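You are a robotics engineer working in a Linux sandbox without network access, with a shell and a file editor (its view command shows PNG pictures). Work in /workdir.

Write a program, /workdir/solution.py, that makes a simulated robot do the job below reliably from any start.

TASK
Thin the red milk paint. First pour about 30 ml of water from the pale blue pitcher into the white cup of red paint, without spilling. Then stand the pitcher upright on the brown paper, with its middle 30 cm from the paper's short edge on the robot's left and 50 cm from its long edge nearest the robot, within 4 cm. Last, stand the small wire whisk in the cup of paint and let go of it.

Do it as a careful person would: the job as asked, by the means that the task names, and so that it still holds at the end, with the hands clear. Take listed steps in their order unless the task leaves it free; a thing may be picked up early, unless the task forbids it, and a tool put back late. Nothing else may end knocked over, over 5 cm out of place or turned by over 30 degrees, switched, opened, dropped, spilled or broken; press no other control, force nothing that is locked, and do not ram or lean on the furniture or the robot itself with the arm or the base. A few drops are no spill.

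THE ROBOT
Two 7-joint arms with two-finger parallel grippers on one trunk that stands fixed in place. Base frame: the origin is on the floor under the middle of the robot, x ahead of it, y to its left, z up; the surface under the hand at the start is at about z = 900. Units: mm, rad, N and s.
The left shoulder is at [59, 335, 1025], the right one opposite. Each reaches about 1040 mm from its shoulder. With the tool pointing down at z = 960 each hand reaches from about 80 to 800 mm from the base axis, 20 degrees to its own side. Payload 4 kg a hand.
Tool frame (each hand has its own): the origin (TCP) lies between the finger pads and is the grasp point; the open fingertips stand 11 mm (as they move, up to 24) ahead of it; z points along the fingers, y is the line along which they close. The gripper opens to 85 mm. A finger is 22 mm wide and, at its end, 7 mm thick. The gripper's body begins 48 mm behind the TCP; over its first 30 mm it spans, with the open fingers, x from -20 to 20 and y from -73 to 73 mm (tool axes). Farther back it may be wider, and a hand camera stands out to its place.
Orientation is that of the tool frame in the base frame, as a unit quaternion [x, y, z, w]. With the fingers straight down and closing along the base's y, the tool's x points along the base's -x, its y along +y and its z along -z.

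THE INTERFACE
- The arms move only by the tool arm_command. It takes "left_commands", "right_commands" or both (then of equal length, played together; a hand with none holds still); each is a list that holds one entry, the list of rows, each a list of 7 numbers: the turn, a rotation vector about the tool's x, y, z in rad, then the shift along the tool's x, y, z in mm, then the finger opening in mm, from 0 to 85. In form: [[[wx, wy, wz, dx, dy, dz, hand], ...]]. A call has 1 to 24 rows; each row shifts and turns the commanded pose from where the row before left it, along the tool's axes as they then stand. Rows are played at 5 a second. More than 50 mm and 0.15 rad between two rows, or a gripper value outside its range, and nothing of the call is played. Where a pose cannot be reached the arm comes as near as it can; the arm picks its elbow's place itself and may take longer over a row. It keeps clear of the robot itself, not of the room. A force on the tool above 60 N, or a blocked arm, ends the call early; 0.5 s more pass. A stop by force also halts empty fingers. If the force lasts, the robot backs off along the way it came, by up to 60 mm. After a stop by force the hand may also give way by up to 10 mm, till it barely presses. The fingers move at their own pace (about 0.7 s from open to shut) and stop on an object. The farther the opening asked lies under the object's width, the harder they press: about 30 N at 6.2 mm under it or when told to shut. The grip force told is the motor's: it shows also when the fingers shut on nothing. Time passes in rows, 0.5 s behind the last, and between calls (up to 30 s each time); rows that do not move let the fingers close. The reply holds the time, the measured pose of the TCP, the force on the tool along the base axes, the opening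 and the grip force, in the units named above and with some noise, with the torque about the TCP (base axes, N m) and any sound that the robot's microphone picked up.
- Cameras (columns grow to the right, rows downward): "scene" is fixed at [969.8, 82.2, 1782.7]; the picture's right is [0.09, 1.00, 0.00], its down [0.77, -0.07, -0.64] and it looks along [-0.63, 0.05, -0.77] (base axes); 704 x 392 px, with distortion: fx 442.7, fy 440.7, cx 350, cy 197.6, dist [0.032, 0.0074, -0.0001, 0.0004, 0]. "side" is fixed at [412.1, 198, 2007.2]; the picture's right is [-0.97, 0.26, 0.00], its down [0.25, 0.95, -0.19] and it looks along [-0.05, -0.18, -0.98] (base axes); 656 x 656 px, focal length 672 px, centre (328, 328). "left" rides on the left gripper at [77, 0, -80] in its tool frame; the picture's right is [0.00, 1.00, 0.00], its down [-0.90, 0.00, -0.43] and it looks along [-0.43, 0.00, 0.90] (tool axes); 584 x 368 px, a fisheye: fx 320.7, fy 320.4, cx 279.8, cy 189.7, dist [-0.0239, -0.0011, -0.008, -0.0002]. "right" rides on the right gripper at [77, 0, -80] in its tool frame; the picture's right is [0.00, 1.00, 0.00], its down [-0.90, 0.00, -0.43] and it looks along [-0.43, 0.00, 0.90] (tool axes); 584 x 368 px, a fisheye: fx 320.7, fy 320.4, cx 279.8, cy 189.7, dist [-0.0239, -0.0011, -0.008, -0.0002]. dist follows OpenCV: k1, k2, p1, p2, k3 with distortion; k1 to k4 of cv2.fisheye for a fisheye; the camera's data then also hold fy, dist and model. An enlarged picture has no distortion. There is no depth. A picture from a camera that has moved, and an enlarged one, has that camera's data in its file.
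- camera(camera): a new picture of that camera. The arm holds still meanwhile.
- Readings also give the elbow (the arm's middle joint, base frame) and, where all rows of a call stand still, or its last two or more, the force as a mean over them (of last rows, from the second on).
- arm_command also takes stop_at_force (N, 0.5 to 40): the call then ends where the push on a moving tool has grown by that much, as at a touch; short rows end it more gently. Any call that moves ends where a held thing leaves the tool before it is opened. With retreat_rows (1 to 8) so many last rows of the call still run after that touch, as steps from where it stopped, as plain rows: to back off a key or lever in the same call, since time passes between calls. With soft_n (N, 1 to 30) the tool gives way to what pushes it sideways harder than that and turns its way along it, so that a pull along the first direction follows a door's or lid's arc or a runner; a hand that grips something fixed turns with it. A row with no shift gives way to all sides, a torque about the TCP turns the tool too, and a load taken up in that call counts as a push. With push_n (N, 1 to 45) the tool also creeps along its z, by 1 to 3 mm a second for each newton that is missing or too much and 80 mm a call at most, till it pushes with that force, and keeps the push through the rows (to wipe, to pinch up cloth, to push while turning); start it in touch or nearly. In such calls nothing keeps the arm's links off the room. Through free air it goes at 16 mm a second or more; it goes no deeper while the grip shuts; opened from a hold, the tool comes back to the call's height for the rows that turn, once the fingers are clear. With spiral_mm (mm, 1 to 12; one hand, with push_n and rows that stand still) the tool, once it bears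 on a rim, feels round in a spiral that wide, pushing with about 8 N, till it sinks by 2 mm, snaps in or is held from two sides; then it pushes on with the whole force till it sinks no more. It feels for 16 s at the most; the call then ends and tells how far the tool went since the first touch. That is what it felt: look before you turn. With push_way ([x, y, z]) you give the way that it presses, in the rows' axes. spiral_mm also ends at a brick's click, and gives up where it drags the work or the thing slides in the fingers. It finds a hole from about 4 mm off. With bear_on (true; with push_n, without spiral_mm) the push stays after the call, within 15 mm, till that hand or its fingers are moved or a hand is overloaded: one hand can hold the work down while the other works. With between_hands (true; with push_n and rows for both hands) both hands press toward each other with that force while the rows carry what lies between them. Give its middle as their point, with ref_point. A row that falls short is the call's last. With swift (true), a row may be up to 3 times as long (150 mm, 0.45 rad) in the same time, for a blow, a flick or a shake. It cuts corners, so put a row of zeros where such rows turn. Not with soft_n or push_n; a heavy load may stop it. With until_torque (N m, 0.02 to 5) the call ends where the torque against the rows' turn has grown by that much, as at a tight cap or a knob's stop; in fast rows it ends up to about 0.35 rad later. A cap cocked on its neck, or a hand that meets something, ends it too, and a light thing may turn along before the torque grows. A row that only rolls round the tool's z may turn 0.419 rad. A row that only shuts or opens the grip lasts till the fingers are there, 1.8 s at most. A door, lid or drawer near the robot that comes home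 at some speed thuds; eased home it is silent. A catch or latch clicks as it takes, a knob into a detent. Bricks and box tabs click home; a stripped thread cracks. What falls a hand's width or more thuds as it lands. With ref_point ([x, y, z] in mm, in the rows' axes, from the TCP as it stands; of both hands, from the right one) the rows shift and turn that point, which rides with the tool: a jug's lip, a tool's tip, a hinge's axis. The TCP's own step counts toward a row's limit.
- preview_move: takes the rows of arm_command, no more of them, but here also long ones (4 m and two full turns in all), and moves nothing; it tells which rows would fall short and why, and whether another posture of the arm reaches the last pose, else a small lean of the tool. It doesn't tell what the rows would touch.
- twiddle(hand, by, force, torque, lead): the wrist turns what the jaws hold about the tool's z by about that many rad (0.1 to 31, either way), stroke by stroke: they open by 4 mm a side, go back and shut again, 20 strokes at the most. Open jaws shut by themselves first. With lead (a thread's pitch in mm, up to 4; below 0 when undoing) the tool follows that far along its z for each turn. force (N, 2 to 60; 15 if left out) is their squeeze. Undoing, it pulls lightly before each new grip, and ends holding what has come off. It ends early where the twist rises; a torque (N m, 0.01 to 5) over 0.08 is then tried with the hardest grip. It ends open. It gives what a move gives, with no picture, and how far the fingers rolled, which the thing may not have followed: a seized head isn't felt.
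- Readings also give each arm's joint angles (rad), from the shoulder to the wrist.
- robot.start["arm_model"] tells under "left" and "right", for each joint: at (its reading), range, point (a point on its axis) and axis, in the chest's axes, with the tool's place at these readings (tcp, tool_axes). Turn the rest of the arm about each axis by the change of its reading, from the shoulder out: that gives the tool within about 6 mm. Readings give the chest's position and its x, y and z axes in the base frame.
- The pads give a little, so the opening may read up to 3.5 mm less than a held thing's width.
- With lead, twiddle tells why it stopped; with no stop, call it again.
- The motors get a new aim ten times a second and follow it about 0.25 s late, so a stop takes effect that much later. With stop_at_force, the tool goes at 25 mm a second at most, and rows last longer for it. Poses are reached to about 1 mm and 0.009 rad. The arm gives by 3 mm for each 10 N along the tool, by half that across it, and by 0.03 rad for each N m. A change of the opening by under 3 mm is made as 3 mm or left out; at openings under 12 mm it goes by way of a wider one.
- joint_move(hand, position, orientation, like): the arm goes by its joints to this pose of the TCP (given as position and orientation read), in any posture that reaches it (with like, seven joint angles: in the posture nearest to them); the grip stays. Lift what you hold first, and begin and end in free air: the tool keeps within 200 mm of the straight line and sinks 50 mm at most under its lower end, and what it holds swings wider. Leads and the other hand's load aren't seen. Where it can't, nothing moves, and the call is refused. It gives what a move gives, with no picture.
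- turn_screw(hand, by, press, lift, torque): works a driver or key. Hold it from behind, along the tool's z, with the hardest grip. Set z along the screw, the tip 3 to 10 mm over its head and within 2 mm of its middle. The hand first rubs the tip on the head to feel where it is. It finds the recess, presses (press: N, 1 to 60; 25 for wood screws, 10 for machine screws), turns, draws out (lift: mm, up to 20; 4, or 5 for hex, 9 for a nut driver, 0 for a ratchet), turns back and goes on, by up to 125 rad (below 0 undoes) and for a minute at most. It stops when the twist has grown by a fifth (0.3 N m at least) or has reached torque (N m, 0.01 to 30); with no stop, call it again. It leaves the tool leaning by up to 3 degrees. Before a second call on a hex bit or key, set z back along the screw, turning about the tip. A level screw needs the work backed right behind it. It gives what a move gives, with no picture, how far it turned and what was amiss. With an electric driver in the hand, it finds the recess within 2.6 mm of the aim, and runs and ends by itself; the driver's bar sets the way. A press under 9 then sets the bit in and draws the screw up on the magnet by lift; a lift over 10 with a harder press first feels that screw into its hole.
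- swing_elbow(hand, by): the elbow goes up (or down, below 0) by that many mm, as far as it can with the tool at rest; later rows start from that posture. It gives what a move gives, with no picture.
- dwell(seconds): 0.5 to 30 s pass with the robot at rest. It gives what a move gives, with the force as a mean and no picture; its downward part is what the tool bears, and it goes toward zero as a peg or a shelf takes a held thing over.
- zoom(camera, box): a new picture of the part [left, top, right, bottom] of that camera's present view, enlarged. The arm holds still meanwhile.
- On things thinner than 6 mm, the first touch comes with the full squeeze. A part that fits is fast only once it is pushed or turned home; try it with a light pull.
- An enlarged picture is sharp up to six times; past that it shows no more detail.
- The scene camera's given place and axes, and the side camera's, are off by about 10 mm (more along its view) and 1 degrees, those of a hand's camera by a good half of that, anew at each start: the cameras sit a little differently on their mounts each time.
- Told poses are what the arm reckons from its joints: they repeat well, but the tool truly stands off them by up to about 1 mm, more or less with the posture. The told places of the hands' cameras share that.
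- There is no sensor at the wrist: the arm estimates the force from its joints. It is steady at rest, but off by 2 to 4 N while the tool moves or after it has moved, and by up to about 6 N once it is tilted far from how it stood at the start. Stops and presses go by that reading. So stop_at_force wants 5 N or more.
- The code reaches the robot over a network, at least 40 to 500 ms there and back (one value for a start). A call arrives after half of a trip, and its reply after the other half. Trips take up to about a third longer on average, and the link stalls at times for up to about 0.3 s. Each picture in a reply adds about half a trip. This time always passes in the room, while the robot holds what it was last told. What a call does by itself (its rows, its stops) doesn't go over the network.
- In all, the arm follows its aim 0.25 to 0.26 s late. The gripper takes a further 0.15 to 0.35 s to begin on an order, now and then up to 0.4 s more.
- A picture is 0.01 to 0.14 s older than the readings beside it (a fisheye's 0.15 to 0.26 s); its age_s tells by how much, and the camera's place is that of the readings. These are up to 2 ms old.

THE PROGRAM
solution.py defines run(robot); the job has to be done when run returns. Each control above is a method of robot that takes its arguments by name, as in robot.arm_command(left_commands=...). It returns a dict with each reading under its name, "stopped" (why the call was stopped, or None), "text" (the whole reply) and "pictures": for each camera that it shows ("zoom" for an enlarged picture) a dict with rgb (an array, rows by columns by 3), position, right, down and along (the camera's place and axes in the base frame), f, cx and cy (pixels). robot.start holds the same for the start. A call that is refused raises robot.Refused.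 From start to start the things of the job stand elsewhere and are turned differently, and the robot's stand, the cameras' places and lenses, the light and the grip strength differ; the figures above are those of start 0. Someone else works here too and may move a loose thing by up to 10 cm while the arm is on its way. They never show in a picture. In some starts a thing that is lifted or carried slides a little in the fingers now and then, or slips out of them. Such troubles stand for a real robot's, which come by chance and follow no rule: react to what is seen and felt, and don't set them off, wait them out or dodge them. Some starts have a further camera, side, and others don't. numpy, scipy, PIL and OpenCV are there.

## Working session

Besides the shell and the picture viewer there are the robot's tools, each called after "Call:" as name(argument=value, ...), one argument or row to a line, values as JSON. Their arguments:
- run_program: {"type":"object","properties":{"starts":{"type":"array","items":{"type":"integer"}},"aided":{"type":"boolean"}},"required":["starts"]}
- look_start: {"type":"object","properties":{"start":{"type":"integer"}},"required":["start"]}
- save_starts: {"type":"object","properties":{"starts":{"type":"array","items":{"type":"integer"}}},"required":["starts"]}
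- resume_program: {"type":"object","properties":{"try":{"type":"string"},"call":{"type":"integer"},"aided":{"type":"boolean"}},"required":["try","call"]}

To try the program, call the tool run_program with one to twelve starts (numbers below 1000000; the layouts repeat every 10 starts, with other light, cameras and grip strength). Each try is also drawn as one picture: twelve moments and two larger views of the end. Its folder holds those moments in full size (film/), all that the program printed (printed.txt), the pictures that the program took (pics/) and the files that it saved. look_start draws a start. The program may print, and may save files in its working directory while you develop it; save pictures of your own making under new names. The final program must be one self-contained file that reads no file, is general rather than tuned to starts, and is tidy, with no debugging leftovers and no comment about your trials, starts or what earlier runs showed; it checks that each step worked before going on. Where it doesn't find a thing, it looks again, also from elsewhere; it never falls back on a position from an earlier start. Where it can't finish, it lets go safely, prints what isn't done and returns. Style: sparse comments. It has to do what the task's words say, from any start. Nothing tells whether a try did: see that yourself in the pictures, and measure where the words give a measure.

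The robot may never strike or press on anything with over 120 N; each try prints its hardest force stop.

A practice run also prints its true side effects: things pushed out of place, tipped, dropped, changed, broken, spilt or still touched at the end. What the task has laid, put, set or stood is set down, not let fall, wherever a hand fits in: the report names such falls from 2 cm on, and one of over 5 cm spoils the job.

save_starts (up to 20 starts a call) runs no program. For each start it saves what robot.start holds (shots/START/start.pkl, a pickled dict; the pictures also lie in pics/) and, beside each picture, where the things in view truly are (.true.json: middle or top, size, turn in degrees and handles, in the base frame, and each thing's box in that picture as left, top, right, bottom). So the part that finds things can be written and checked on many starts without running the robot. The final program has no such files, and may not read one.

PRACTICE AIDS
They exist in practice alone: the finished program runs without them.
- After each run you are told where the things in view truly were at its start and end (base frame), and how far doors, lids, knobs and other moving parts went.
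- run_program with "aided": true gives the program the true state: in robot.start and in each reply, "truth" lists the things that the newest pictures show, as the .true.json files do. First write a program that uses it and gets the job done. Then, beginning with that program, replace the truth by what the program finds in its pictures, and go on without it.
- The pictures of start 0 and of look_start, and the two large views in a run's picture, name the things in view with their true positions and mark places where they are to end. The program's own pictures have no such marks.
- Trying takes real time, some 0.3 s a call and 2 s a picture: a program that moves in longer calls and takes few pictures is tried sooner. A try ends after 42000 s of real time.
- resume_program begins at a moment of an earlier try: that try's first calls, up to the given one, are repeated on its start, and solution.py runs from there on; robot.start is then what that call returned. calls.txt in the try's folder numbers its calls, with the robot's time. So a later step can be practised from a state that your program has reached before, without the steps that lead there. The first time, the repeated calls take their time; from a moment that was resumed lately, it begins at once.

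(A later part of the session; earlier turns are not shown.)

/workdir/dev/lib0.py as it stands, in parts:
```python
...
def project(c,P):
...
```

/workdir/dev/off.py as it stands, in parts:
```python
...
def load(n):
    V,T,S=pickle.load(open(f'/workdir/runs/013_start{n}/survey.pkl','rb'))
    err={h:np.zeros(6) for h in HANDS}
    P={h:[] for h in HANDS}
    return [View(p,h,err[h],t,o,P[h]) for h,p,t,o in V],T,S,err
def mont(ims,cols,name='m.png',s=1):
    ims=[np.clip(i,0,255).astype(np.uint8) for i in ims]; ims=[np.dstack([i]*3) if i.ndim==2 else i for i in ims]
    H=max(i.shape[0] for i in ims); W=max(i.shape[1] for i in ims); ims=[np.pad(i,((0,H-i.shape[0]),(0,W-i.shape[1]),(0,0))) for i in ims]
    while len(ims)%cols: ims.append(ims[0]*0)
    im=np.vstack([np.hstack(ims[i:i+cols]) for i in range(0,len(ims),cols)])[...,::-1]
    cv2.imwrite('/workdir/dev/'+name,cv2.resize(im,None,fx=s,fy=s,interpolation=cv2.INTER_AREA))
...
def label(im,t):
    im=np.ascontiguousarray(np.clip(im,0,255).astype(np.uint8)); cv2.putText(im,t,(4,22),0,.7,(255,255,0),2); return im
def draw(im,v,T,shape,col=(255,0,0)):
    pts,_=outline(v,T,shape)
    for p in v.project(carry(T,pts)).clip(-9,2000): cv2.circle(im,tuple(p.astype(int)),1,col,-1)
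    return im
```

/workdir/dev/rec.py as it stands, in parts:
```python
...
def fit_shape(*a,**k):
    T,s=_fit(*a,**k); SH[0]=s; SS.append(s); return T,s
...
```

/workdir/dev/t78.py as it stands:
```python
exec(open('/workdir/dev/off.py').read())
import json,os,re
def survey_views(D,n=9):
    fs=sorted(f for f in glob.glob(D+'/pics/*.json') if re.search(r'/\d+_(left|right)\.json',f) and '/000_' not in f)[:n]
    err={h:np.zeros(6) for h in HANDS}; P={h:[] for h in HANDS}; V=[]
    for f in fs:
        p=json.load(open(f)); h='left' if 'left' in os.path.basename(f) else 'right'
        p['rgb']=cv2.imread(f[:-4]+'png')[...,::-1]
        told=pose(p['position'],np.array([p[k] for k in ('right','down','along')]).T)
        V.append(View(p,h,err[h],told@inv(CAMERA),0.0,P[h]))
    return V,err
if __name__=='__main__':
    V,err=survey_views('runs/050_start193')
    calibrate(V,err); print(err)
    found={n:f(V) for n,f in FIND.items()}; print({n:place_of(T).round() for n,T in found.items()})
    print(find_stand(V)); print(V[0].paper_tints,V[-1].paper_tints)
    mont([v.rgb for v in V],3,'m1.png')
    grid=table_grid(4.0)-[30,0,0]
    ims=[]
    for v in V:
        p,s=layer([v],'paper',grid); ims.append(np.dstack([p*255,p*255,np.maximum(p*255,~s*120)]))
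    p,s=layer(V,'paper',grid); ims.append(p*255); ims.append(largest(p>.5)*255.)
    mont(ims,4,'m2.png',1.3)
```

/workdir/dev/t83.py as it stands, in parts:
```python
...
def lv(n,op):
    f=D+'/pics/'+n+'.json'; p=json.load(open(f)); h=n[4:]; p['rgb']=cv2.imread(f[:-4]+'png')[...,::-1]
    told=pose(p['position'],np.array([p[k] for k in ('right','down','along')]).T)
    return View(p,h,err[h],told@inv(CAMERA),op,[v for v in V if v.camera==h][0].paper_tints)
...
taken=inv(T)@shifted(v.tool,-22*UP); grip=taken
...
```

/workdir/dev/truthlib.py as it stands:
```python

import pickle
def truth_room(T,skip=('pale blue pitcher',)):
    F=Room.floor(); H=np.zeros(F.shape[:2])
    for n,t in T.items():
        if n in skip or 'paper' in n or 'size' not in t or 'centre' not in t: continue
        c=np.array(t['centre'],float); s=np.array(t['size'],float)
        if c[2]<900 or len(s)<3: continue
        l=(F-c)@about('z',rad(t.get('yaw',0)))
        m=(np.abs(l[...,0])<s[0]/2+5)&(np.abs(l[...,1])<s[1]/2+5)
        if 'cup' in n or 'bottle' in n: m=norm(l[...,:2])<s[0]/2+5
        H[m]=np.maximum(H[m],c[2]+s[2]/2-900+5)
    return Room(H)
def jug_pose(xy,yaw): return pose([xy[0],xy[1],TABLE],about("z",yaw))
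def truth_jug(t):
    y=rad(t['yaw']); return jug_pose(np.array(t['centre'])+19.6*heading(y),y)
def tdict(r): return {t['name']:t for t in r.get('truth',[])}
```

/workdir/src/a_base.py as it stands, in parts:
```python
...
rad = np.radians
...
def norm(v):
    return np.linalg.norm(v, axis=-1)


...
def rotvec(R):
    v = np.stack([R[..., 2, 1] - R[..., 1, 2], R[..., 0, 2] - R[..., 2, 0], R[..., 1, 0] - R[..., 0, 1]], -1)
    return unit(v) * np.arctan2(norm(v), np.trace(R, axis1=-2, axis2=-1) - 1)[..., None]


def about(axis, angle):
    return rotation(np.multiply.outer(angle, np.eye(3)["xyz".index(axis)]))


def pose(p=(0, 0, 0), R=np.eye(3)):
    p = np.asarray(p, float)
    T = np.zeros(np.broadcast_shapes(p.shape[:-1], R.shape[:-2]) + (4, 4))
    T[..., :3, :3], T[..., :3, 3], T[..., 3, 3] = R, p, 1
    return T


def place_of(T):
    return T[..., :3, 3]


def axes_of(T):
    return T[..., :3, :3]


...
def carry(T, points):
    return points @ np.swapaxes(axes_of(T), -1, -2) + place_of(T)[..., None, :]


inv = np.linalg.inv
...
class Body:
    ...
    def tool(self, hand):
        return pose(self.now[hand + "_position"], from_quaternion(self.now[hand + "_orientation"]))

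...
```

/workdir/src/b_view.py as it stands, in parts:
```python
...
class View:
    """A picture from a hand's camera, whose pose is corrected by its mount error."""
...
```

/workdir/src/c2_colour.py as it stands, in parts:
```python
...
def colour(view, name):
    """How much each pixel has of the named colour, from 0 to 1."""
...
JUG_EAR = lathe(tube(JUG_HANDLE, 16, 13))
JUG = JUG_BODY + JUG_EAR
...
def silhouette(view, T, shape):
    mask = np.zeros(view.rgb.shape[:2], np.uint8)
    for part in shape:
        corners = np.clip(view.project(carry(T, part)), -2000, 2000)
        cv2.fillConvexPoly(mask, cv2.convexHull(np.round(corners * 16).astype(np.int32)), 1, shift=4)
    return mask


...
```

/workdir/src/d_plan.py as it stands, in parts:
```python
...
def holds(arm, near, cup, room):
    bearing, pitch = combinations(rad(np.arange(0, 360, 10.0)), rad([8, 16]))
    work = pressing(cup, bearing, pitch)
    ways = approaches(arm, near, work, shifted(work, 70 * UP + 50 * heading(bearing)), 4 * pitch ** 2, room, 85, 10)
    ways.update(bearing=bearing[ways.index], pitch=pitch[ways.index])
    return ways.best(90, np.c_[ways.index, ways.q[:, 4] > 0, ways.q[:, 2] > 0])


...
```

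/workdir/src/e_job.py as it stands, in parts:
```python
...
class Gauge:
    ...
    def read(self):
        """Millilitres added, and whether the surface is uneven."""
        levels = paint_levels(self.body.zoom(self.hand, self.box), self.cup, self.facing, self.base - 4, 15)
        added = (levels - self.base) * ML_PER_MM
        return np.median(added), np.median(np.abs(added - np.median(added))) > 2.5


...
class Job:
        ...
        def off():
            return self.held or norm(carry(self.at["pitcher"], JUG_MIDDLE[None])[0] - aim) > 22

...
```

```bash
cd /workdir && cat > dev/t85.py <<'EOF'
exec(open('/workdir/dev/off.py').read())
H=pickle.load(open('dev/holds.pkl','rb'))
def mk(h,e): return View({**e['pic'],'rgb':cv2.imdecode(e['pic']['rgb'],1)},e['camera'],e['err'],e['tools'][e['camera']],e['opening'][e['camera']],list(h['P']))
def relief(v):
    g=np.log(v.rgb[...,1]+8)
    return np.tanh(12*(cv2.GaussianBlur(g,(0,0),2)-cv2.GaussianBlur(g,(0,0),6)))
def likeness(a,b,grip):
    T=a.tool@inv(grip)
    m=(cv2.erode(silhouette(a,T,JUG),np.ones((9,9)))*a.free*(colour(a,'blue')>.5))>0
    x,y=relief(a)[m],relief(b)[m]
    return np.corrcoef(x,y)[0,1]
if __name__=='__main__':
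  R=[]
  for i,h in enumerate(H):
    vs=[mk(h,e) for e in h['es']]
    s=[likeness(vs[0],v,h['taken']) for v in vs[1:]]
    sl=[inv(h['taken'])@e['grip'] for e in h['es'][1:]]
    print(i,h['run'],' '.join('%.2f'%x for x in s),'|',' '.join('%.0f'%norm(place_of(x)) for x in sl),'|',' '.join('%.1f'%e['opening'][e['camera']] for e in h['es'][::max(1,len(vs)-1)]))
EOF
time python3 dev/t85.py
```

```text
0 034_start120 0.82 0.54 0.54 0.11 0.12 0.12 | 1 1 0 1 7 7 | 58.8 58.8
1 034_start121 0.86 0.71 0.62 0.65 0.81 0.81 | 1 2 2 2 3 3 | 58.9 58.9
2 034_start122 0.56 0.33 0.38 0.38 0.50 0.51 | 2 3 3 2 2 2 | 59.5 59.5
3 034_start123 0.64 0.71 0.68 | 1 1 1 | 58.9 58.9
4 034_start123 0.86 0.75 0.68 0.74 0.89 0.91 | 3 3 3 3 3 3 | 59.7 59.7
5 034_start124 0.94 0.29 0.24 0.07 -0.02 | 2 1 7 6 13 | 59.1 58.4
6 034_start124  |  | 59.7
7 034_start124 0.99 0.99 0.99 | 3 3 3 | 59.1 59.1
8 034_start125 0.88 0.64 0.55 0.65 0.76 0.78 | 3 2 2 1 1 1 | 58.8 58.8
9 034_start126 0.79 0.43 0.36 0.31 0.37 0.40 | 2 2 3 3 4 4 | 59.2 59.2
10 034_start127 0.63 0.56 0.53 | 2 2 2 | 59.2 59.2
11 034_start127 0.66 0.68 0.68 0.63 0.58 0.71 | 3 2 3 3 2 4 | 58.8 58.8
12 034_start127 0.92 0.90 0.88 | 3 2 4 | 59.6 59.6
13 034_start128 0.73 0.64 0.53 | 1 0 1 | 59.6 59.6
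14 034_start128 0.76 0.72 0.74 0.59 0.61 0.66 | 1 2 2 2 1 3 | 59.6 59.6
15 034_start129 0.45 0.37 0.23 0.37 0.41 0.44 | 2 2 3 4 5 11 | 59.2 59.2
16 035_start130 0.82 0.58 0.55 0.63 0.74 0.78 | 3 3 2 3 3 2 | 58.9 58.9
17 035_start131 -0.07 | 2 | 58.9 55.0
18 035_start131 -0.00 -0.10 -0.12 0.09 0.10 0.09 | 2 4 5 4 7 8 | 58.9 58.9
19 035_start132 0.52 0.28 0.33 0.35 0.40 0.38 | 2 2 3 3 5 3 | 59.6 59.6
20 035_start133 -0.00 0.07 | 3 4 | 58.7 59.2
21 035_start134 0.98 0.86 0.80 0.87 0.90 0.92 | 2 1 2 2 2 1 | 58.9 58.9
22 035_start135 0.80 0.61 0.53 0.62 0.71 0.72 | 3 2 4 3 3 4 | 58.9 58.9
23 035_start136 0.93 0.91 0.89 | 1 1 2 | 59.3 59.3
24 035_start136 0.82 0.67 0.60 0.51 0.41 0.46 | 3 2 6 6 9 4 | 59.7 59.7
25 035_start137 0.84 0.73 0.64 | 1 4 3 | 59.2 59.6
26 035_start137 0.64 0.57 0.59 0.57 0.83 0.89 | 3 2 3 3 1 2 | 58.9 58.9
27 035_start137 0.84 0.73 0.66 | 2 2 2 | 59.2 59.2
28 035_start138 0.79 0.81 0.69 | 0 2 2 | 59.5 59.5
29 035_start138 0.78 0.71 0.68 0.63 0.62 0.60 | 1 1 1 1 1 1 | 59.5 59.5
30 035_start139 0.66 0.26 0.25 0.30 0.41 0.48 | 2 1 3 4 4 4 | 59.2 59.2
31 036_start200 -0.05 0.01 -0.06 | 1 6 6 | 58.9 58.9
32 036_start201 0.91 0.11 0.09 | 0 1 7 | 58.9 58.9
33 036_start202 0.55 0.45 0.51 | 2 2 2 | 59.2 59.2
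34 036_start208 0.74 0.63 0.49 | 1 1 2 | 59.2 59.6
35 036_start208 0.77 0.72 0.72 | 1 2 2 | 59.6 59.6
36 036_start211 0.83 0.63 0.62 | 1 1 1 | 58.8 58.8
37 036_start212 0.53 0.35 0.37 | 1 5 2 | 59.6 59.6
38 036_start214 0.98 0.83 0.79 | 2 2 2 | 58.8 58.8
39 036_start218 0.76 0.73 0.64 | 2 1 0 | 59.2 59.2
40 036_start218 0.80 0.72 0.74 | 1 2 2 | 59.6 59.6
41 036_start221 0.86 0.56 0.64 | 3 3 3 | 58.8 58.8
42 036_start222 0.54 0.31 0.38 | 2 3 3 | 59.7 59.7
43 036_start228 0.71 0.64 0.64 | 1 1 1 | 59.6 59.6
44 036_start228 0.73 0.67 0.61 | 2 4 4 | 59.6 59.6
45 036_start229 0.84 0.58 0.54 | 4 6 5 | 58.8 58.8
46 038_start140 0.05 -0.00 0.06 | 2 5 6 | 58.8 58.3
47 038_start141 0.87 0.66 0.62 0.04 0.06 0.06 | 3 3 2 2 6 6 | 58.8 58.8
48 038_start142 0.59 0.31 0.34 0.31 0.44 0.49 | 1 3 1 1 2 5 | 59.7 59.7
49 038_start143 0.81 0.86 0.81 | 1 1 2 | 58.8 58.8
50 038_start143 0.83 0.72 0.65 0.73 0.85 0.84 | 1 1 1 1 4 0 | 59.2 59.2
51 038_start144 0.97 0.83 0.75 0.15 0.15 0.14 | 6 3 3 4 16 16 | 58.8 59.1
52 038_start145 0.76 0.68 0.53 0.64 0.64 0.58 | 3 2 3 4 3 1 | 58.9 58.9
53 038_start146 0.99 0.93 0.92 | 1 1 1 | 59.6 59.6
54 038_start146 0.86 0.76 0.33 0.38 0.34 0.15 | 5 3 4 4 4 4 | 59.6 59.2
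55 038_start147 0.52 0.35 0.39 | 0 3 3 | 59.6 59.2
56 038_start147 0.81 0.88 0.86 0.87 0.91 0.86 | 2 2 2 2 2 2 | 58.8 58.8
57 038_start148 0.77 0.07 | 2 2 | 59.6 59.2
58 038_start148 0.46 0.44 -0.08 -0.18 | 2 3 3 3 | 59.2 58.4
59 038_start148 0.88 0.82 0.70 | 2 2 2 | 58.8 58.8
60 038_start149 0.81 0.06 | 1 1 | 58.9 58.9
61 040_start150 0.78 0.56 0.17 0.23 | 4 3 4 3 | 58.8 58.0
62 040_start151 0.82 0.74 0.68 0.70 0.79 0.79 | 0 1 1 2 1 2 | 58.8 58.8
63 040_start152 0.51 0.36 0.42 0.47 0.47 0.45 | 2 3 3 4 5 3 | 59.2 59.7
64 040_start153 0.73 0.76 0.74 | 2 1 1 | 58.8 58.8
65 040_start153  |  | 59.7
66 040_start153 0.78 0.30 0.33 0.37 0.38 0.32 | 2 2 2 2 5 1 | 59.7 59.1
67 040_start154 0.98 0.82 0.70 0.83 0.86 0.87 | 1 2 1 1 2 2 | 58.8 58.8
68 040_start155 -0.10 0.10 | 4 9 | 58.9 58.9
69 040_start155 0.94 0.78 0.68 0.54 0.59 0.58 | 2 4 3 3 2 1 | 59.7 59.2
70 040_start156 0.97 0.92 0.93 | 3 2 2 | 59.7 59.7
71 040_start156 0.80 0.72 0.37 0.20 0.20 0.19 | 2 3 6 6 1 4 | 59.7 59.3
72 040_start157 0.78 0.56 0.64 | 2 1 1 | 59.7 59.7
73 040_start157 0.70 0.63 0.65 0.62 0.84 0.87 | 2 2 1 1 3 2 | 58.9 58.9
74 040_start158 0.41 0.30 0.21 | 2 7 7 | 59.5 59.3
75 040_start158 0.21 0.16 0.10 -0.08 -0.15 -0.14 | 2 3 3 3 2 4 | 59.5 59.3
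76 040_start159 0.50 0.36 0.34 0.17 0.18 0.18 | 1 2 1 1 3 7 | 59.6 59.2
77 042_start160 0.17 0.08 0.04 0.06 0.08 0.08 | 1 4 4 4 8 7 | 58.7 58.4
78 042_start161 0.87 0.66 0.61 0.70 0.78 0.78 | 1 1 0 0 2 1 | 58.9 58.9
79 042_start162 0.49 0.35 0.42 0.42 0.46 0.44 | 1 2 2 1 2 2 | 59.2 59.2
80 042_start163 0.71 0.80 0.69 | 2 2 3 | 58.9 58.9
81 042_start163 0.82 0.71 0.68 0.70 0.84 0.84 | 4 4 4 4 4 4 | 59.2 59.2
82 042_start164 0.96 0.81 0.74 -0.01 0.12 0.10 | 2 2 2 2 7 11 | 58.8 58.8
83 042_start165 0.85 0.63 0.54 0.65 0.75 0.78 | 1 1 0 0 0 0 | 58.9 58.9
84 042_start166 0.94 0.91 0.90 | 1 1 2 | 59.2 59.6
85 042_start166 0.81 0.70 0.19 0.14 0.01 0.02 | 2 3 4 4 14 13 | 59.6 59.6
86 042_start167 0.82 0.72 0.73 | 3 2 1 | 59.5 59.5
87 042_start167 0.77 0.78 0.78 0.75 0.73 0.73 | 2 1 1 1 1 1 | 59.5 59.5
88 042_start168 0.32 0.19 0.16 | 3 5 5 | 59.6 59.6
89 042_start168 0.84 0.51 0.50 0.28 0.05 0.10 | 2 2 2 2 4 7 | 59.6 59.2
90 042_start169 0.55 0.25 0.24 0.35 0.48 0.50 | 2 2 2 3 2 2 | 59.2 59.2
91 047_start900 0.81 0.60 0.50 0.66 0.72 0.73 | 2 2 2 2 1 1 | 58.8 58.8
92 047_start901 0.57 0.29 0.21 0.25 0.22 0.22 | 6 4 3 6 6 4 | 59.6 59.2
93 047_start902 0.79 0.51 0.53 0.53 0.56 0.56 | 1 3 1 2 1 1 | 58.7 58.7
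94 047_start903 0.72 0.50 0.51 | 1 2 2 | 59.2 58.8
95 047_start903 0.08 0.09 0.11 | 0 16 17 | 59.6 64.4
96 047_start903 0.88 0.73 0.67 0.76 0.22 0.13 | 1 1 1 1 2 4 | 59.2 59.2
97 047_start904 0.94 0.88 0.84 0.71 0.61 0.46 | 3 3 4 4 3 4 | 59.6 59.6
98 047_start904 0.58 0.49 0.51 0.50 0.65 0.75 | 3 5 4 4 4 5 | 59.6 59.6
99 047_start905 -0.03 -0.07 -0.10 | 1 4 4 | 58.7 58.7
100 047_start905 0.88 0.67 0.61 -0.09 -0.05 0.12 | 1 1 0 1 4 5 | 58.7 59.0
101 047_start906 0.94 0.81 0.81 | 1 1 2 | 58.7 58.7
102 047_start906 0.87 0.74 0.66 0.68 0.80 0.85 | 1 1 2 2 2 1 | 59.3 59.3
103 047_start907 0.64 0.63 0.65 0.56 0.51 0.87 | 1 2 3 3 1 2 | 59.6 59.6
104 047_start908 0.74 -0.04 -0.02 | 3 2 9 | 58.9 58.9
105 047_start908 0.14 0.07 0.21 0.20 | 1 8 11 12 | 59.2 58.3
106 047_start908 0.04 0.06 0.05 | 1 19 19 | 59.2 60.5
107 047_start908  |  | 59.6
108 047_start908 0.90 0.74 0.69 0.83 0.80 0.40 | 0 2 4 4 2 1 | 59.6 59.2
109 047_start909 0.84 0.82 0.81 0.81 | 8 10 9 9 | 61.7 61.7
110 047_start909 0.90 0.66 0.66 0.33 0.48 0.46 | 3 2 3 3 1 1 | 59.7 59.1
111 048_start910  |  | 58.9
112 048_start912  |  | 58.8
113 048_start915  |  | 58.8
114 048_start919  |  | 59.6
real	0m8.376s
user	0m8.253s
sys	0m0.308s
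```

```bash
cd /workdir && cat > dev/t86.py <<'EOF'
__name__='x'; exec(open('/workdir/dev/t85.py').read())
KNOB=np.array([[-85,0,150.]])
def moved(a,b,grip):
    T=a.tool@inv(grip)
    c=np.round(a.project(carry(T,KNOB))[0]).astype(int)
    P=130
    A,B=[np.pad(relief(v)*v.free,P) for v in (a,b)]
    M=np.pad(cv2.erode(silhouette(a,T,JUG_EAR),np.ones((1,1)))*a.free,P).astype(np.float32)
    x,y=c+P
    best=(-1,)
    for s in (1,.92,.84):
        t=cv2.resize(A[y-40:y+40,x-40:x+40],None,fx=s,fy=s); m=cv2.resize(M[y-40:y+40,x-40:x+40],None,fx=s,fy=s)
        r=cv2.matchTemplate(B[y-125:y+125,x-125:x+125],t,cv2.TM_CCOEFF_NORMED,mask=m)
        r=np.nan_to_num(r,posinf=0,neginf=0); r[r>1.001]=0
        i=np.unravel_index(r.argmax(),r.shape)
        best=max(best,(r.max(),s,i[1]+t.shape[1]/2-125,i[0]+t.shape[0]/2-125))
    return best,c
ims=[]
for i,h in enumerate(H):
    vs=[mk(h,e) for e in h['es']]
    try: s=[moved(vs[0],v,h['taken']) for v in vs[1:]]
    except Exception as e: print(i,'err',str(e)[:50]); continue
    sl=[inv(h['taken'])@e['grip'] for e in h['es'][2:]]
    if s and max(max(np.hypot(*x[0][2:]) for x in s)/8,(1-min(x[0][0] for x in s))/.35)>1:
        print(i,h['run'],s[0][1],' '.join('%.2f(%d,%d)'%(x[0][0],*x[0][2:]) for x in s),'|',' '.join('%.0f'%norm(place_of(x)) for x in sl))
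        if len(ims)<24: ims+=[label(draw(np.ascontiguousarray(vs[0].rgb.astype(np.uint8)),vs[0],vs[0].tool@inv(h['taken']),JUG),str(i)),label(draw(np.ascontiguousarray(vs[-1].rgb.astype(np.uint8)),vs[-1],vs[-1].tool@inv(h['taken']),JUG),str(i))]
mont(ims,4,'m1.png',.75)
EOF
time python3 dev/t86.py
```

```text
0 034_start120 [320 367] 0.00(-85,-85) 0.00(-85,-85) 0.00(-85,-85) 0.00(-85,-85) 0.00(-85,-85) 0.00(-85,-85) | 1 0 1 7 7
1 034_start121 [357 359] 0.00(-85,-85) 0.00(-85,-85) 0.00(-85,-85) 0.00(-85,-85) 0.00(-85,-85) 0.00(-85,-85) | 2 2 2 3 3
2 034_start122 [329 393] 0.00(-85,-85) 0.00(-85,-85) 0.00(-85,-85) 0.00(-85,-85) 0.00(-85,-85) 0.00(-85,-85) | 3 3 2 2 2
3 034_start123 [319 370] 0.87(-19,-89) 0.99(67,-10) 1.00(49,-85) | 1 1
4 034_start123 [212 377] 0.00(-85,-85) 0.00(-85,-85) 0.00(-85,-85) 0.00(-85,-85) 0.00(-85,-85) 0.00(-85,-85) | 3 3 3 3 3
5 034_start124 [360 408] 0.00(-85,-85) 0.00(-85,-85) 0.00(-85,-85) 0.00(-85,-85) 0.00(-85,-85) | 1 7 6 13
7 034_start124 [236 391] 1.00(-67,-17) 1.00(-67,-23) 1.00(0,0) | 3 3
8 034_start125 [336 392] 0.97(71,-41) 0.93(62,-51) 0.97(64,-29) 0.98(51,-86) 0.90(-6,-86) 0.95(46,-84) | 2 2 1 1 1
9 034_start126 [223 386] 0.00(-85,-85) 0.00(-85,-85) 0.00(-85,-85) 0.00(-85,-85) 0.00(-85,-85) 0.00(-85,-85) | 2 3 3 4 4
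10 034_start127 [235 349] 0.99(-47,-79) 1.00(-75,1) 0.99(-56,-5) | 2 2
11 034_start127 [239 363] 0.99(-41,-71) 0.97(-71,-27) 0.99(-87,-18) 0.97(-84,-11) 0.98(-58,-2) 0.97(-53,-42) | 2 3 3 2 4
12 034_start127 [240 370] 0.00(-85,-85) 0.00(-85,-85) 0.00(-85,-85) | 2 4
13 034_start128 [206 352] 0.99(-87,-27) 0.99(-30,-65) 1.00(-79,-36) | 0 1
14 034_start128 [329 351] 0.92(60,-25) 0.96(71,-33) 0.88(-1,0) 0.88(80,-1) 0.93(56,-62) 0.98(59,-22) | 2 2 2 1 3
15 034_start129 [317 365] 0.00(-85,-85) 0.00(-85,-85) 0.00(-85,-85) 0.00(-85,-85) 0.00(-85,-85) 0.00(-85,-85) | 2 3 4 5 11
16 035_start130 [347 376] 0.99(1,0) 0.92(-34,-69) 0.91(0,-2) 0.95(1,-1) 0.93(-27,-12) 0.94(1,-3) | 3 2 3 3 2
17 035_start131 [325 367] 0.84(-3,-69) | 
18 035_start131 [327 362] 0.96(0,-18) 0.90(91,-80) 0.97(58,-4) 0.95(80,-16) 0.96(65,-31) 0.95(0,-28) | 4 5 4 7 8
19 035_start132 [339 366] 0.00(-85,-85) 0.00(-85,-85) 0.00(-85,-85) 0.00(-85,-85) 0.00(-85,-85) 0.00(-85,-85) | 2 3 3 5 3
20 035_start133 [251 351] 0.00(-85,-85) 0.00(-85,-85) | 4
21 035_start134 [335 360] 0.00(-85,-85) 0.00(-85,-85) 0.00(-85,-85) 0.00(-85,-85) 0.00(-85,-85) 0.00(-85,-85) | 1 2 2 2 1
22 035_start135 [298 391] 0.85(64,-40) 0.95(51,-76) 0.97(62,-30) 0.99(62,-70) 0.98(63,-8) 0.97(72,-8) | 2 4 3 3 4
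24 035_start136 [241 370] 0.00(-85,-85) 0.00(-85,-85) 0.00(-85,-85) 0.00(-85,-85) 0.00(-85,-85) 0.00(-85,-85) | 2 6 6 9 4
25 035_start137 [216 365] 0.99(-58,-30) 0.98(-77,-9) 0.98(-75,-6) | 4 3
26 035_start137 [211 386] 0.99(-46,-47) 0.98(-49,-34) 0.99(-71,-19) 0.99(-51,-19) 0.98(-81,-66) 0.99(-47,-91) | 2 3 3 1 2
27 035_start137 [225 397] 0.00(-85,-85) 0.00(-85,-85) 0.00(-85,-85) | 2 2
28 035_start138 [256 354] 1.00(-47,-22) 0.99(-83,-5) 0.99(-72,-3) | 2 2
29 035_start138 [391 343] 0.85(-3,-1) 0.96(-2,-2) 0.96(-4,-4) 0.84(-3,-3) 0.93(52,-80) 0.95(59,-73) | 1 1 1 1 1
30 035_start139 [193 365] 0.94(-58,-86) 0.99(-79,0) 1.00(-64,-60) 1.00(-53,-4) 1.00(-84,-20) 0.99(-70,2) | 1 3 4 4 4
31 036_start200 [323 354] 0.96(-3,-20) 0.97(20,-91) 0.92(1,-22) | 6 6
32 036_start201 [331 380] 0.90(-1,-3) 0.98(65,-63) 0.97(65,-3) | 1 7
33 036_start202 [335 381] 0.00(-85,-85) 0.00(-85,-85) 0.00(-85,-85) | 2 2
34 036_start208 [203 353] 1.00(-36,-72) 0.99(-46,-17) 0.99(-32,-88) | 1 2
35 036_start208 [340 357] 0.88(57,-64) 0.96(66,-59) 0.92(66,-38) | 2 2
36 036_start211 [382 375] 1.00(-69,-78) 1.00(-53,-65) 1.00(-29,-65) | 1 1
37 036_start212 [346 387] 0.98(-1,0) 0.97(-31,-5) 0.98(-26,-9) | 5 2
38 036_start214 [338 370] 0.98(7,-5) 0.93(-34,-84) 0.87(-31,-80) | 2 2
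39 036_start218 [198 354] 0.99(-61,-46) 0.99(-88,-17) 0.99(-56,-80) | 1 0
40 036_start218 [342 360] 0.89(70,-48) 0.98(62,-64) 0.99(76,-24) | 2 2
41 036_start221 [326 355] 0.00(-85,-85) 0.00(-85,-85) 0.00(-85,-85) | 3 3
42 036_start222 [316 363] 0.00(-85,-85) 0.00(-85,-85) 0.00(-85,-85) | 3 3
43 036_start228 [216 334] 0.98(-59,-33) 0.98(-69,-3) 0.98(-65,-13) | 1 1
44 036_start228 [336 342] 0.92(63,-2) 0.85(16,-31) 0.98(69,-15) | 4 4
45 036_start229 [188 365] 1.00(-66,3) 0.99(-89,-15) 1.00(-61,-46) | 6 5
46 038_start140 [367 354] 0.00(-85,-85) 0.00(-85,-85) 0.00(-85,-85) | 5 6
47 038_start141 [355 370] 0.99(2,-75) 0.98(-73,-61) 0.98(-68,-38) 0.98(-48,-19) 0.99(0,-17) 0.99(-32,-50) | 3 2 2 6 6
48 038_start142 [356 354] 0.00(-85,-85) 0.00(-85,-85) 0.00(-85,-85) 0.00(-85,-85) 0.00(-85,-85) 0.00(-85,-85) | 3 1 1 2 5
49 038_start143 [197 356] 0.00(-85,-85) 0.00(-85,-85) 0.00(-85,-85) | 1 2
50 038_start143 [205 368] 0.00(-85,-85) 0.00(-85,-85) 0.00(-85,-85) 0.00(-85,-85) 0.00(-85,-85) 0.00(-85,-85) | 1 1 1 4 0
51 038_start144 [342 372] 1.00(-45,-46) 1.00(-32,-28) 0.99(-84,-6) 1.00(-38,-16) 0.99(-15,-56) 1.00(-42,-71) | 3 3 4 16 16
52 038_start145 [344 350] 0.96(-81,-21) 0.98(30,-84) 0.94(-88,-68) 1.00(17,-59) 0.96(-90,-66) 0.98(45,-56) | 2 3 4 3 1
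53 038_start146 [341 353] 0.96(68,-11) 0.99(58,-58) 0.97(0,0) | 1 1
54 038_start146 [207 369] 0.00(-85,-85) 0.00(-85,-85) 0.00(-85,-85) 0.00(-85,-85) 0.00(-85,-85) 0.00(-85,-85) | 3 4 4 4 4
55 038_start147 [213 330] 0.99(-65,-47) 0.98(-40,3) 0.97(-66,-53) | 3 3
56 038_start147 [342 347] 0.00(-85,-85) 0.00(-85,-85) 0.00(-85,-85) 0.00(-85,-85) 0.00(-85,-85) 0.00(-85,-85) | 2 2 2 2 2
57 038_start148 [212 342] 1.00(-56,8) 0.99(-75,6) | 2
58 038_start148 [329 349] 0.90(74,-45) 0.94(-4,-4) 0.93(-6,-10) 0.98(61,-33) | 3 3 3
59 038_start148 [331 360] 0.98(-1,0) 0.94(-55,-88) 0.97(60,-19) | 2 2
60 038_start149 [207 397] 0.99(-54,-87) 1.00(-69,-74) | 1
61 040_start150 [335 382] 0.97(83,-47) 1.00(44,-86) 0.89(-64,-13) 0.98(41,-73) | 3 4 3
62 040_start151 [376 395] 0.91(-1,-3) 0.93(81,-5) 0.82(2,-6) 0.90(66,-12) 0.98(54,-86) 0.94(44,-85) | 1 1 2 1 2
63 040_start152 [322 377] 0.00(-85,-85) 0.00(-85,-85) 0.00(-85,-85) 0.00(-85,-85) 0.00(-85,-85) 0.00(-85,-85) | 3 3 4 5 3
64 040_start153 [331 344] 0.00(-85,-85) 0.00(-85,-85) 0.00(-85,-85) | 1 1
66 040_start153 [225 350] 0.00(-85,-85) 0.00(-85,-85) 0.00(-85,-85) 0.00(-85,-85) 0.00(-85,-85) 0.00(-85,-85) | 2 2 2 5 1
67 040_start154 [339 363] 0.99(6,-71) 0.98(16,-80) 0.98(-2,-2) 0.99(40,-65) 0.98(-2,0) 0.97(-1,-5) | 2 1 1 2 2
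68 040_start155 [341 375] 1.00(-14,-3) 0.99(-26,-42) | 9
69 040_start155 [336 385] 0.00(-85,-85) 0.00(-85,-85) 0.00(-85,-85) 0.00(-85,-85) 0.00(-85,-85) 0.00(-85,-85) | 4 3 3 2 1
70 040_start156 [348 340] 0.98(68,-14) 0.96(1,0) 0.99(51,-58) | 2 2
71 040_start156 [221 364] 0.00(-85,-85) 0.00(-85,-85) 0.00(-85,-85) 0.00(-85,-85) 0.00(-85,-85) 0.00(-85,-85) | 3 6 6 1 4
72 040_start157 [212 365] 1.00(-61,-46) 1.00(-40,-89) 1.00(-46,-19) | 1 1
73 040_start157 [214 381] 1.00(-47,-3) 0.98(-55,-15) 0.96(-67,-9) 1.00(-81,-23) 0.96(-32,-1) 0.97(1,-3) | 2 1 1 3 2
74 040_start158 [203 371] 1.00(-56,-22) 0.99(-63,-15) 1.00(-53,-43) | 7 7
75 040_start158 [357 372] 0.93(64,-57) 0.91(68,-27) 0.98(67,-22) 0.98(79,2) 0.90(64,10) 0.95(67,-23) | 3 3 3 2 4
76 040_start159 [361 370] 0.00(-85,-85) 0.00(-85,-85) 0.00(-85,-85) 0.00(-85,-85) 0.00(-85,-85) 0.00(-85,-85) | 2 1 1 3 7
77 042_start160 [343 366] 0.94(-2,-11) 0.97(-63,-8) 0.98(9,-79) 0.98(60,-78) 0.94(-51,-74) 0.98(56,-71) | 4 4 4 8 7
78 042_start161 [342 374] 0.96(66,-37) 0.97(64,-27) 0.93(66,-42) 0.95(1,-2) 0.95(46,-81) 0.92(1,-2) | 1 0 0 2 1
79 042_start162 [321 396] 0.94(47,-81) 0.86(65,-9) 0.94(60,-10) 0.96(64,-12) 0.69(45,-80) 0.97(78,-49) | 2 2 1 2 2
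80 042_start163 [355 379] 0.99(-18,-58) 0.99(-81,-44) 0.99(-51,-27) | 2 3
81 042_start163 [238 385] 0.00(-85,-85) 0.00(-85,-85) 0.00(-85,-85) 0.00(-85,-85) 0.00(-85,-85) 0.00(-85,-85) | 4 4 4 4 4
82 042_start164 [326 380] 0.99(0,-1) 0.99(0,-1) 0.99(0,-1) 0.99(-2,-23) 0.98(-4,-42) 0.99(-4,-42) | 2 2 2 7 11
83 042_start165 [336 357] 0.96(-68,-45) 0.96(55,-84) 0.96(-68,-3) 0.98(-64,0) 0.96(-61,-88) 0.97(57,-79) | 1 0 0 0 0
85 042_start166 [226 353] 0.00(-85,-85) 0.00(-85,-85) 0.00(-85,-85) 0.00(-85,-85) 0.00(-85,-85) 0.00(-85,-85) | 3 4 4 14 13
86 042_start167 [177 383] 1.00(-82,-10) 1.00(-38,-85) 0.99(-48,-20) | 2 1
87 042_start167 [328 391] 0.98(73,-68) 0.95(70,-16) 0.94(72,-19) 0.91(68,-1) 0.99(63,-54) 0.90(74,-27) | 1 1 1 1 1
88 042_start168 [196 335] 0.97(-49,-81) 0.99(-86,0) 1.00(-52,-67) | 5 5
89 042_start168 [320 339] 0.97(64,-40) 0.93(-2,-5) 0.88(62,-54) 0.75(-6,-7) 0.94(62,-11) 0.96(60,-58) | 2 2 2 4 7
90 042_start169 [352 389] 0.00(-85,-85) 0.00(-85,-85) 0.00(-85,-85) 0.00(-85,-85) 0.00(-85,-85) 0.00(-85,-85) | 2 2 3 2 2
91 047_start900 [348 367] 0.88(-60,-56) 0.94(0,-4) 0.95(0,-2) 0.99(44,-80) 0.89(1,-4) 0.87(1,-6) | 2 2 2 1 1
92 047_start901 [334 380] 0.00(-85,-85) 0.00(-85,-85) 0.00(-85,-85) 0.00(-85,-85) 0.00(-85,-85) 0.00(-85,-85) | 4 3 6 6 4
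93 047_start902 [342 371] 1.00(-50,-75) 1.00(-36,-64) 1.00(-22,-20) 1.00(-21,-38) 1.00(-1,-46) 1.00(-80,-31) | 3 1 2 1 1
94 047_start903 [214 353] 0.00(-85,-85) 0.00(-85,-85) 0.00(-85,-85) | 2 2
95 047_start903 [215 369] 0.00(-85,-85) 0.00(-85,-85) 0.00(-85,-85) | 16 17
96 047_start903 [215 369] 0.00(-85,-85) 0.00(-85,-85) 0.00(-85,-85) 0.00(-85,-85) 0.00(-85,-85) 0.00(-85,-85) | 1 1 1 2 4
97 047_start904 [332 384] 1.00(-23,-63) 1.00(-50,-6) 1.00(-67,-15) 1.00(-62,-6) 1.00(-62,-11) 1.00(-80,-27) | 3 4 4 3 4
98 047_start904 [330 380] 0.95(-88,-47) 0.94(-83,-7) 0.97(-27,-71) 0.95(-82,-9) 0.97(85,-69) 1.00(22,-80) | 5 4 4 4 5
99 047_start905 [325 353] 0.00(-85,-85) 0.00(-85,-85) 0.00(-85,-85) | 4 4
100 047_start905 [324 352] 0.00(-85,-85) 0.00(-85,-85) 0.00(-85,-85) 0.00(-85,-85) 0.00(-85,-85) 0.00(-85,-85) | 1 0 1 4 5
101 047_start906 [335 375] 0.97(-57,-60) 1.00(61,-28) 0.98(-8,-74) | 1 2
102 047_start906 [206 384] 0.00(-85,-85) 0.00(-85,-85) 0.00(-85,-85) 0.00(-85,-85) 0.00(-85,-85) 0.00(-85,-85) | 1 2 2 2 1
103 047_start907 [185 363] 0.99(-47,-6) 1.00(-74,-56) 1.00(-65,11) 0.99(-32,-24) 0.99(-60,-17) 0.99(-44,-84) | 2 3 3 1 2
104 047_start908 [337 357] 1.00(-43,-9) 1.00(-51,-42) 1.00(-37,-73) | 2 9
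105 047_start908 [217 367] 0.00(-85,-85) 0.00(-85,-85) 0.00(-85,-85) 0.00(-85,-85) | 8 11 12
106 047_start908 [214 366] 0.00(-85,-85) 0.00(-85,-85) 0.00(-85,-85) | 19 19
108 047_start908 [214 365] 0.00(-85,-85) 0.00(-85,-85) 0.00(-85,-85) 0.00(-85,-85) 0.00(-85,-85) 0.00(-85,-85) | 2 4 4 2 1
109 047_start909 [350 365] 0.94(58,-85) 0.97(49,-74) 0.93(-3,-33) 0.93(-1,1) | 10 9 9
110 047_start909 [339 376] 0.00(-85,-85) 0.00(-85,-85) 0.00(-85,-85) 0.00(-85,-85) 0.00(-85,-85) 0.00(-85,-85) | 2 3 3 1 1
real	0m20.837s
user	0m20.366s
sys	0m0.572s
```

View /workdir/dev/m1.png

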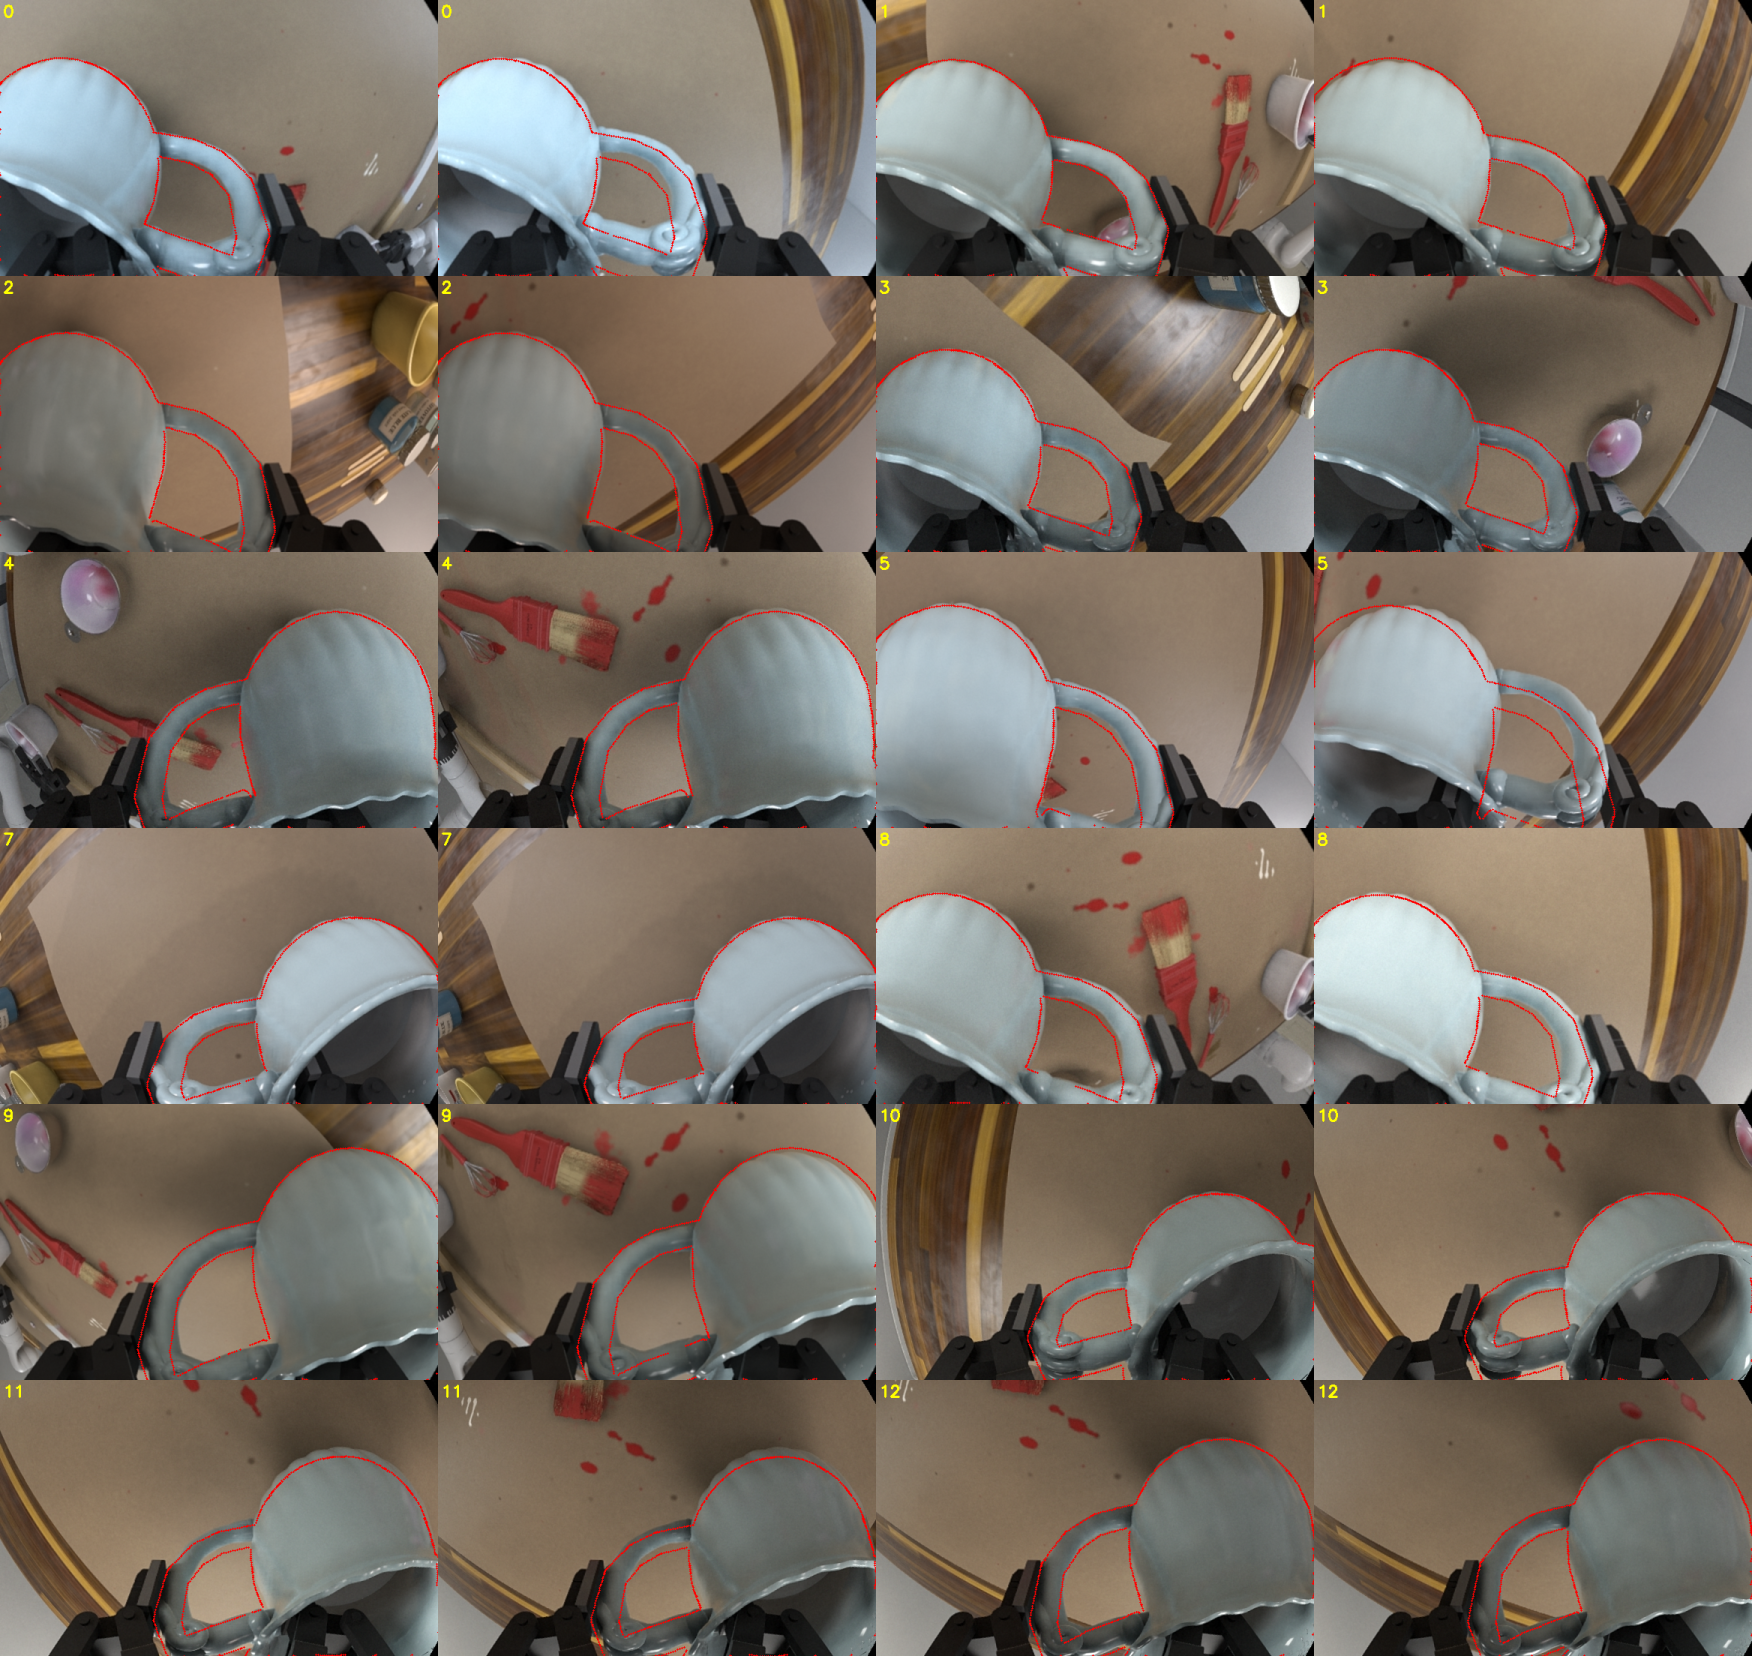

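```bash
cd /workdir && cat > dev/t87.py <<'EOF'
__name__='x'; exec(open('/workdir/dev/t83.py').read().split("for n in ('119_left','122")[0])
ims=[]
for n in ('119_left','122_left','125_left','127_left','189_left'):
    v=lv(n,60); tool=v.tool; best=0
    for d in (0,10,20,30):
      row=[]
      for sw in (-24,-12,0,12):
        g=taken@pose([0,0,-d],about('y',rad(sw)))
        shape = [carry(inv(g), part) for part in JUG]
        TT, share = fit_shape([v], "blue", shape, tool, np.array([5, 2, 6, 0.06, 0.15, 0.06]))
        gg=g@inv(TT)@tool; s=inv(taken)@gg
        row.append('%.2f %s %s'%(share,place_of(s).round().astype(int),np.degrees(rotvec(axes_of(s))).round().astype(int)))
        if share>best: best,grip=share,gg
      print(n,d,' | '.join(row))
    ims.append(label(draw(np.ascontiguousarray(v.rgb.astype(np.uint8)),v,tool@inv(grip),JUG),n))
    ims.append(colour(v,'blue')*255*(.5+.5*v.free))
mont(ims,4,'m1.png',.7)
EOF
python3 dev/t87.py | tail -20
```

```text
119_left 0 0.87 [ 2 -3  0] [-3 -2 -1] | 0.82 [ 0 -3  1] [-2 -2  0] | 0.80 [ 0 -2  1] [-1 -1  0] | 0.85 [-2 -2 -2] [-2  2  0]
119_left 10 0.85 [ 0 -3  2] [-2 -3  0] | 0.80 [ 0 -3  1] [-2 -2  0] | 0.80 [ 0 -2  1] [-1 -1  0] | 0.82 [-1 -1 -7] [-2  4 -1]
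119_left 20 0.81 [ 4 -5 -2] [-4 -3 -2] | 0.80 [ 0 -2  1] [-1 -1  0] | 0.82 [-1 -1 -6] [-2  3 -1] | 0.78 [-1  0 -9] [-2  4 -1]
119_left 30 0.83 [ 12   2 -91] [-13  11 -13] | 0.83 [  0  10 -75] [-6 16 -7] | 0.82 [  0  13 -70] [-2 16 -6] | 0.69 [  5   0 -43] [-7  9 -7]
122_left 0 0.72 [  0  -6 -18] [-5 -9  5] | 0.74 [  0  -5 -18] [-5 -9  5] | 0.70 [ 24  -5 -14] [  2   4 -18] | 0.79 [  7 -19 -37] [-16  -6  -1]
122_left 10 0.75 [  0  -5 -19] [-5 -9  5] | 0.94 [ -6  -1 -22] [-3 -3  6] | 0.94 [ -6  -1 -22] [-3 -3  6] | 0.67 [ 22 -46 -41] [-34 -11  -9]
122_left 20 0.94 [ -6  -1 -22] [-3 -3  6] | 0.94 [ -6  -1 -22] [-3 -3  6] | 0.94 [ -6  -1 -22] [-3 -3  6] | 0.74 [ 10 -30   1] [-14   9 -16]
122_left 30 0.94 [ -6  -1 -22] [-3 -3  6] | 0.94 [ -6  -1 -22] [-3 -3  6] | 0.94 [ -6  -1 -22] [-3 -3  6] | 0.67 [ 26  12 -92] [  4  20 -27]
125_left 0 0.61 [-7  1 -1] [  5 -13  10] | 0.59 [-6  2 -2] [  5 -13  10] | 0.64 [-7  1 -4] [  4 -11  10] | 0.66 [ 22 -11 -20] [ -3   5 -18]
125_left 10 0.62 [-3  0 -6] [  2 -13   9] | 0.63 [-3  0 -6] [  2 -13   9] | 0.73 [ -8  -3 -19] [-2 -3  7] | 0.76 [ -8  -3 -19] [-2 -3  7]
125_left 20 0.74 [ -8  -3 -19] [-2 -3  7] | 0.75 [ -9  -3 -19] [-2 -3  7] | 0.74 [ -8  -3 -19] [-2 -3  7] | 0.64 [ -2  -8 -44] [-9  1  2]
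125_left 30 0.52 [-22  -8 -19] [ -4 -26  31] | 0.75 [ -8  -3 -19] [-2 -3  7] | 0.74 [ -8  -3 -19] [-2 -3  7] | 0.65 [ -4   3 -76] [-6  7  1]
127_left 0 0.51 [ 10 -13  -7] [ -6 -21   4] | 0.51 [  0  -5 -15] [ -3 -11   6] | 0.60 [ -5  -2 -23] [-2 -3  5] | 0.48 [ 21  -7 -20] [  0   3 -17]
127_left 10 0.50 [  0  -5 -15] [ -3 -11   6] | 0.48 [ -2  -4 -16] [-2 -9  6] | 0.60 [ -5  -2 -23] [-2 -3  5] | 0.49 [ 21  -7 -21] [ -1   3 -17]
127_left 20 0.46 [ -3  -3 -19] [-2 -7  6] | 0.61 [ -5  -2 -23] [-2 -3  5] | 0.59 [ -6  -2 -23] [-2 -3  5] | 0.57 [  1 -10 -52] [-12   0  -1]
127_left 30 0.61 [ -5  -2 -23] [-2 -3  5] | 0.60 [ -5  -2 -23] [-2 -3  5] | 0.60 [ -5  -2 -23] [-2 -3  5] | 0.58 [  1 -11 -55] [-12   1  -1]
189_left 0 0.67 [ -4  -3 -19] [ -7 -13   8] | 0.68 [ -4  -5 -21] [ -8 -12   8] | 0.62 [ 19  -2 -15] [  0   3 -16] | 0.70 [ 22  -7 -21] [ -5   3 -19]
189_left 10 0.67 [ -5   0 -12] [ -3 -18  10] | 0.63 [ -4  -5 -22] [ -8 -12   8] | 0.64 [ 21  -3 -17] [ -2   2 -17] | 0.68 [ 20  -7 -21] [ -5   4 -18]
189_left 20 0.84 [ -5  -6 -28] [-9 -8  6] | 0.76 [ -8  -2 -26] [-7 -7  8] | 0.76 [ -8  -3 -26] [-7 -8  7] | 0.69 [ 15 -13 -36] [-12   5 -16]
189_left 30 0.77 [ -8  -2 -25] [-6 -7  8] | 0.77 [ -8  -2 -26] [-7 -7  8] | 0.77 [ -8  -2 -26] [-6 -7  8] | 0.58 [ 16 -14 -57] [-16   7 -19]
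```

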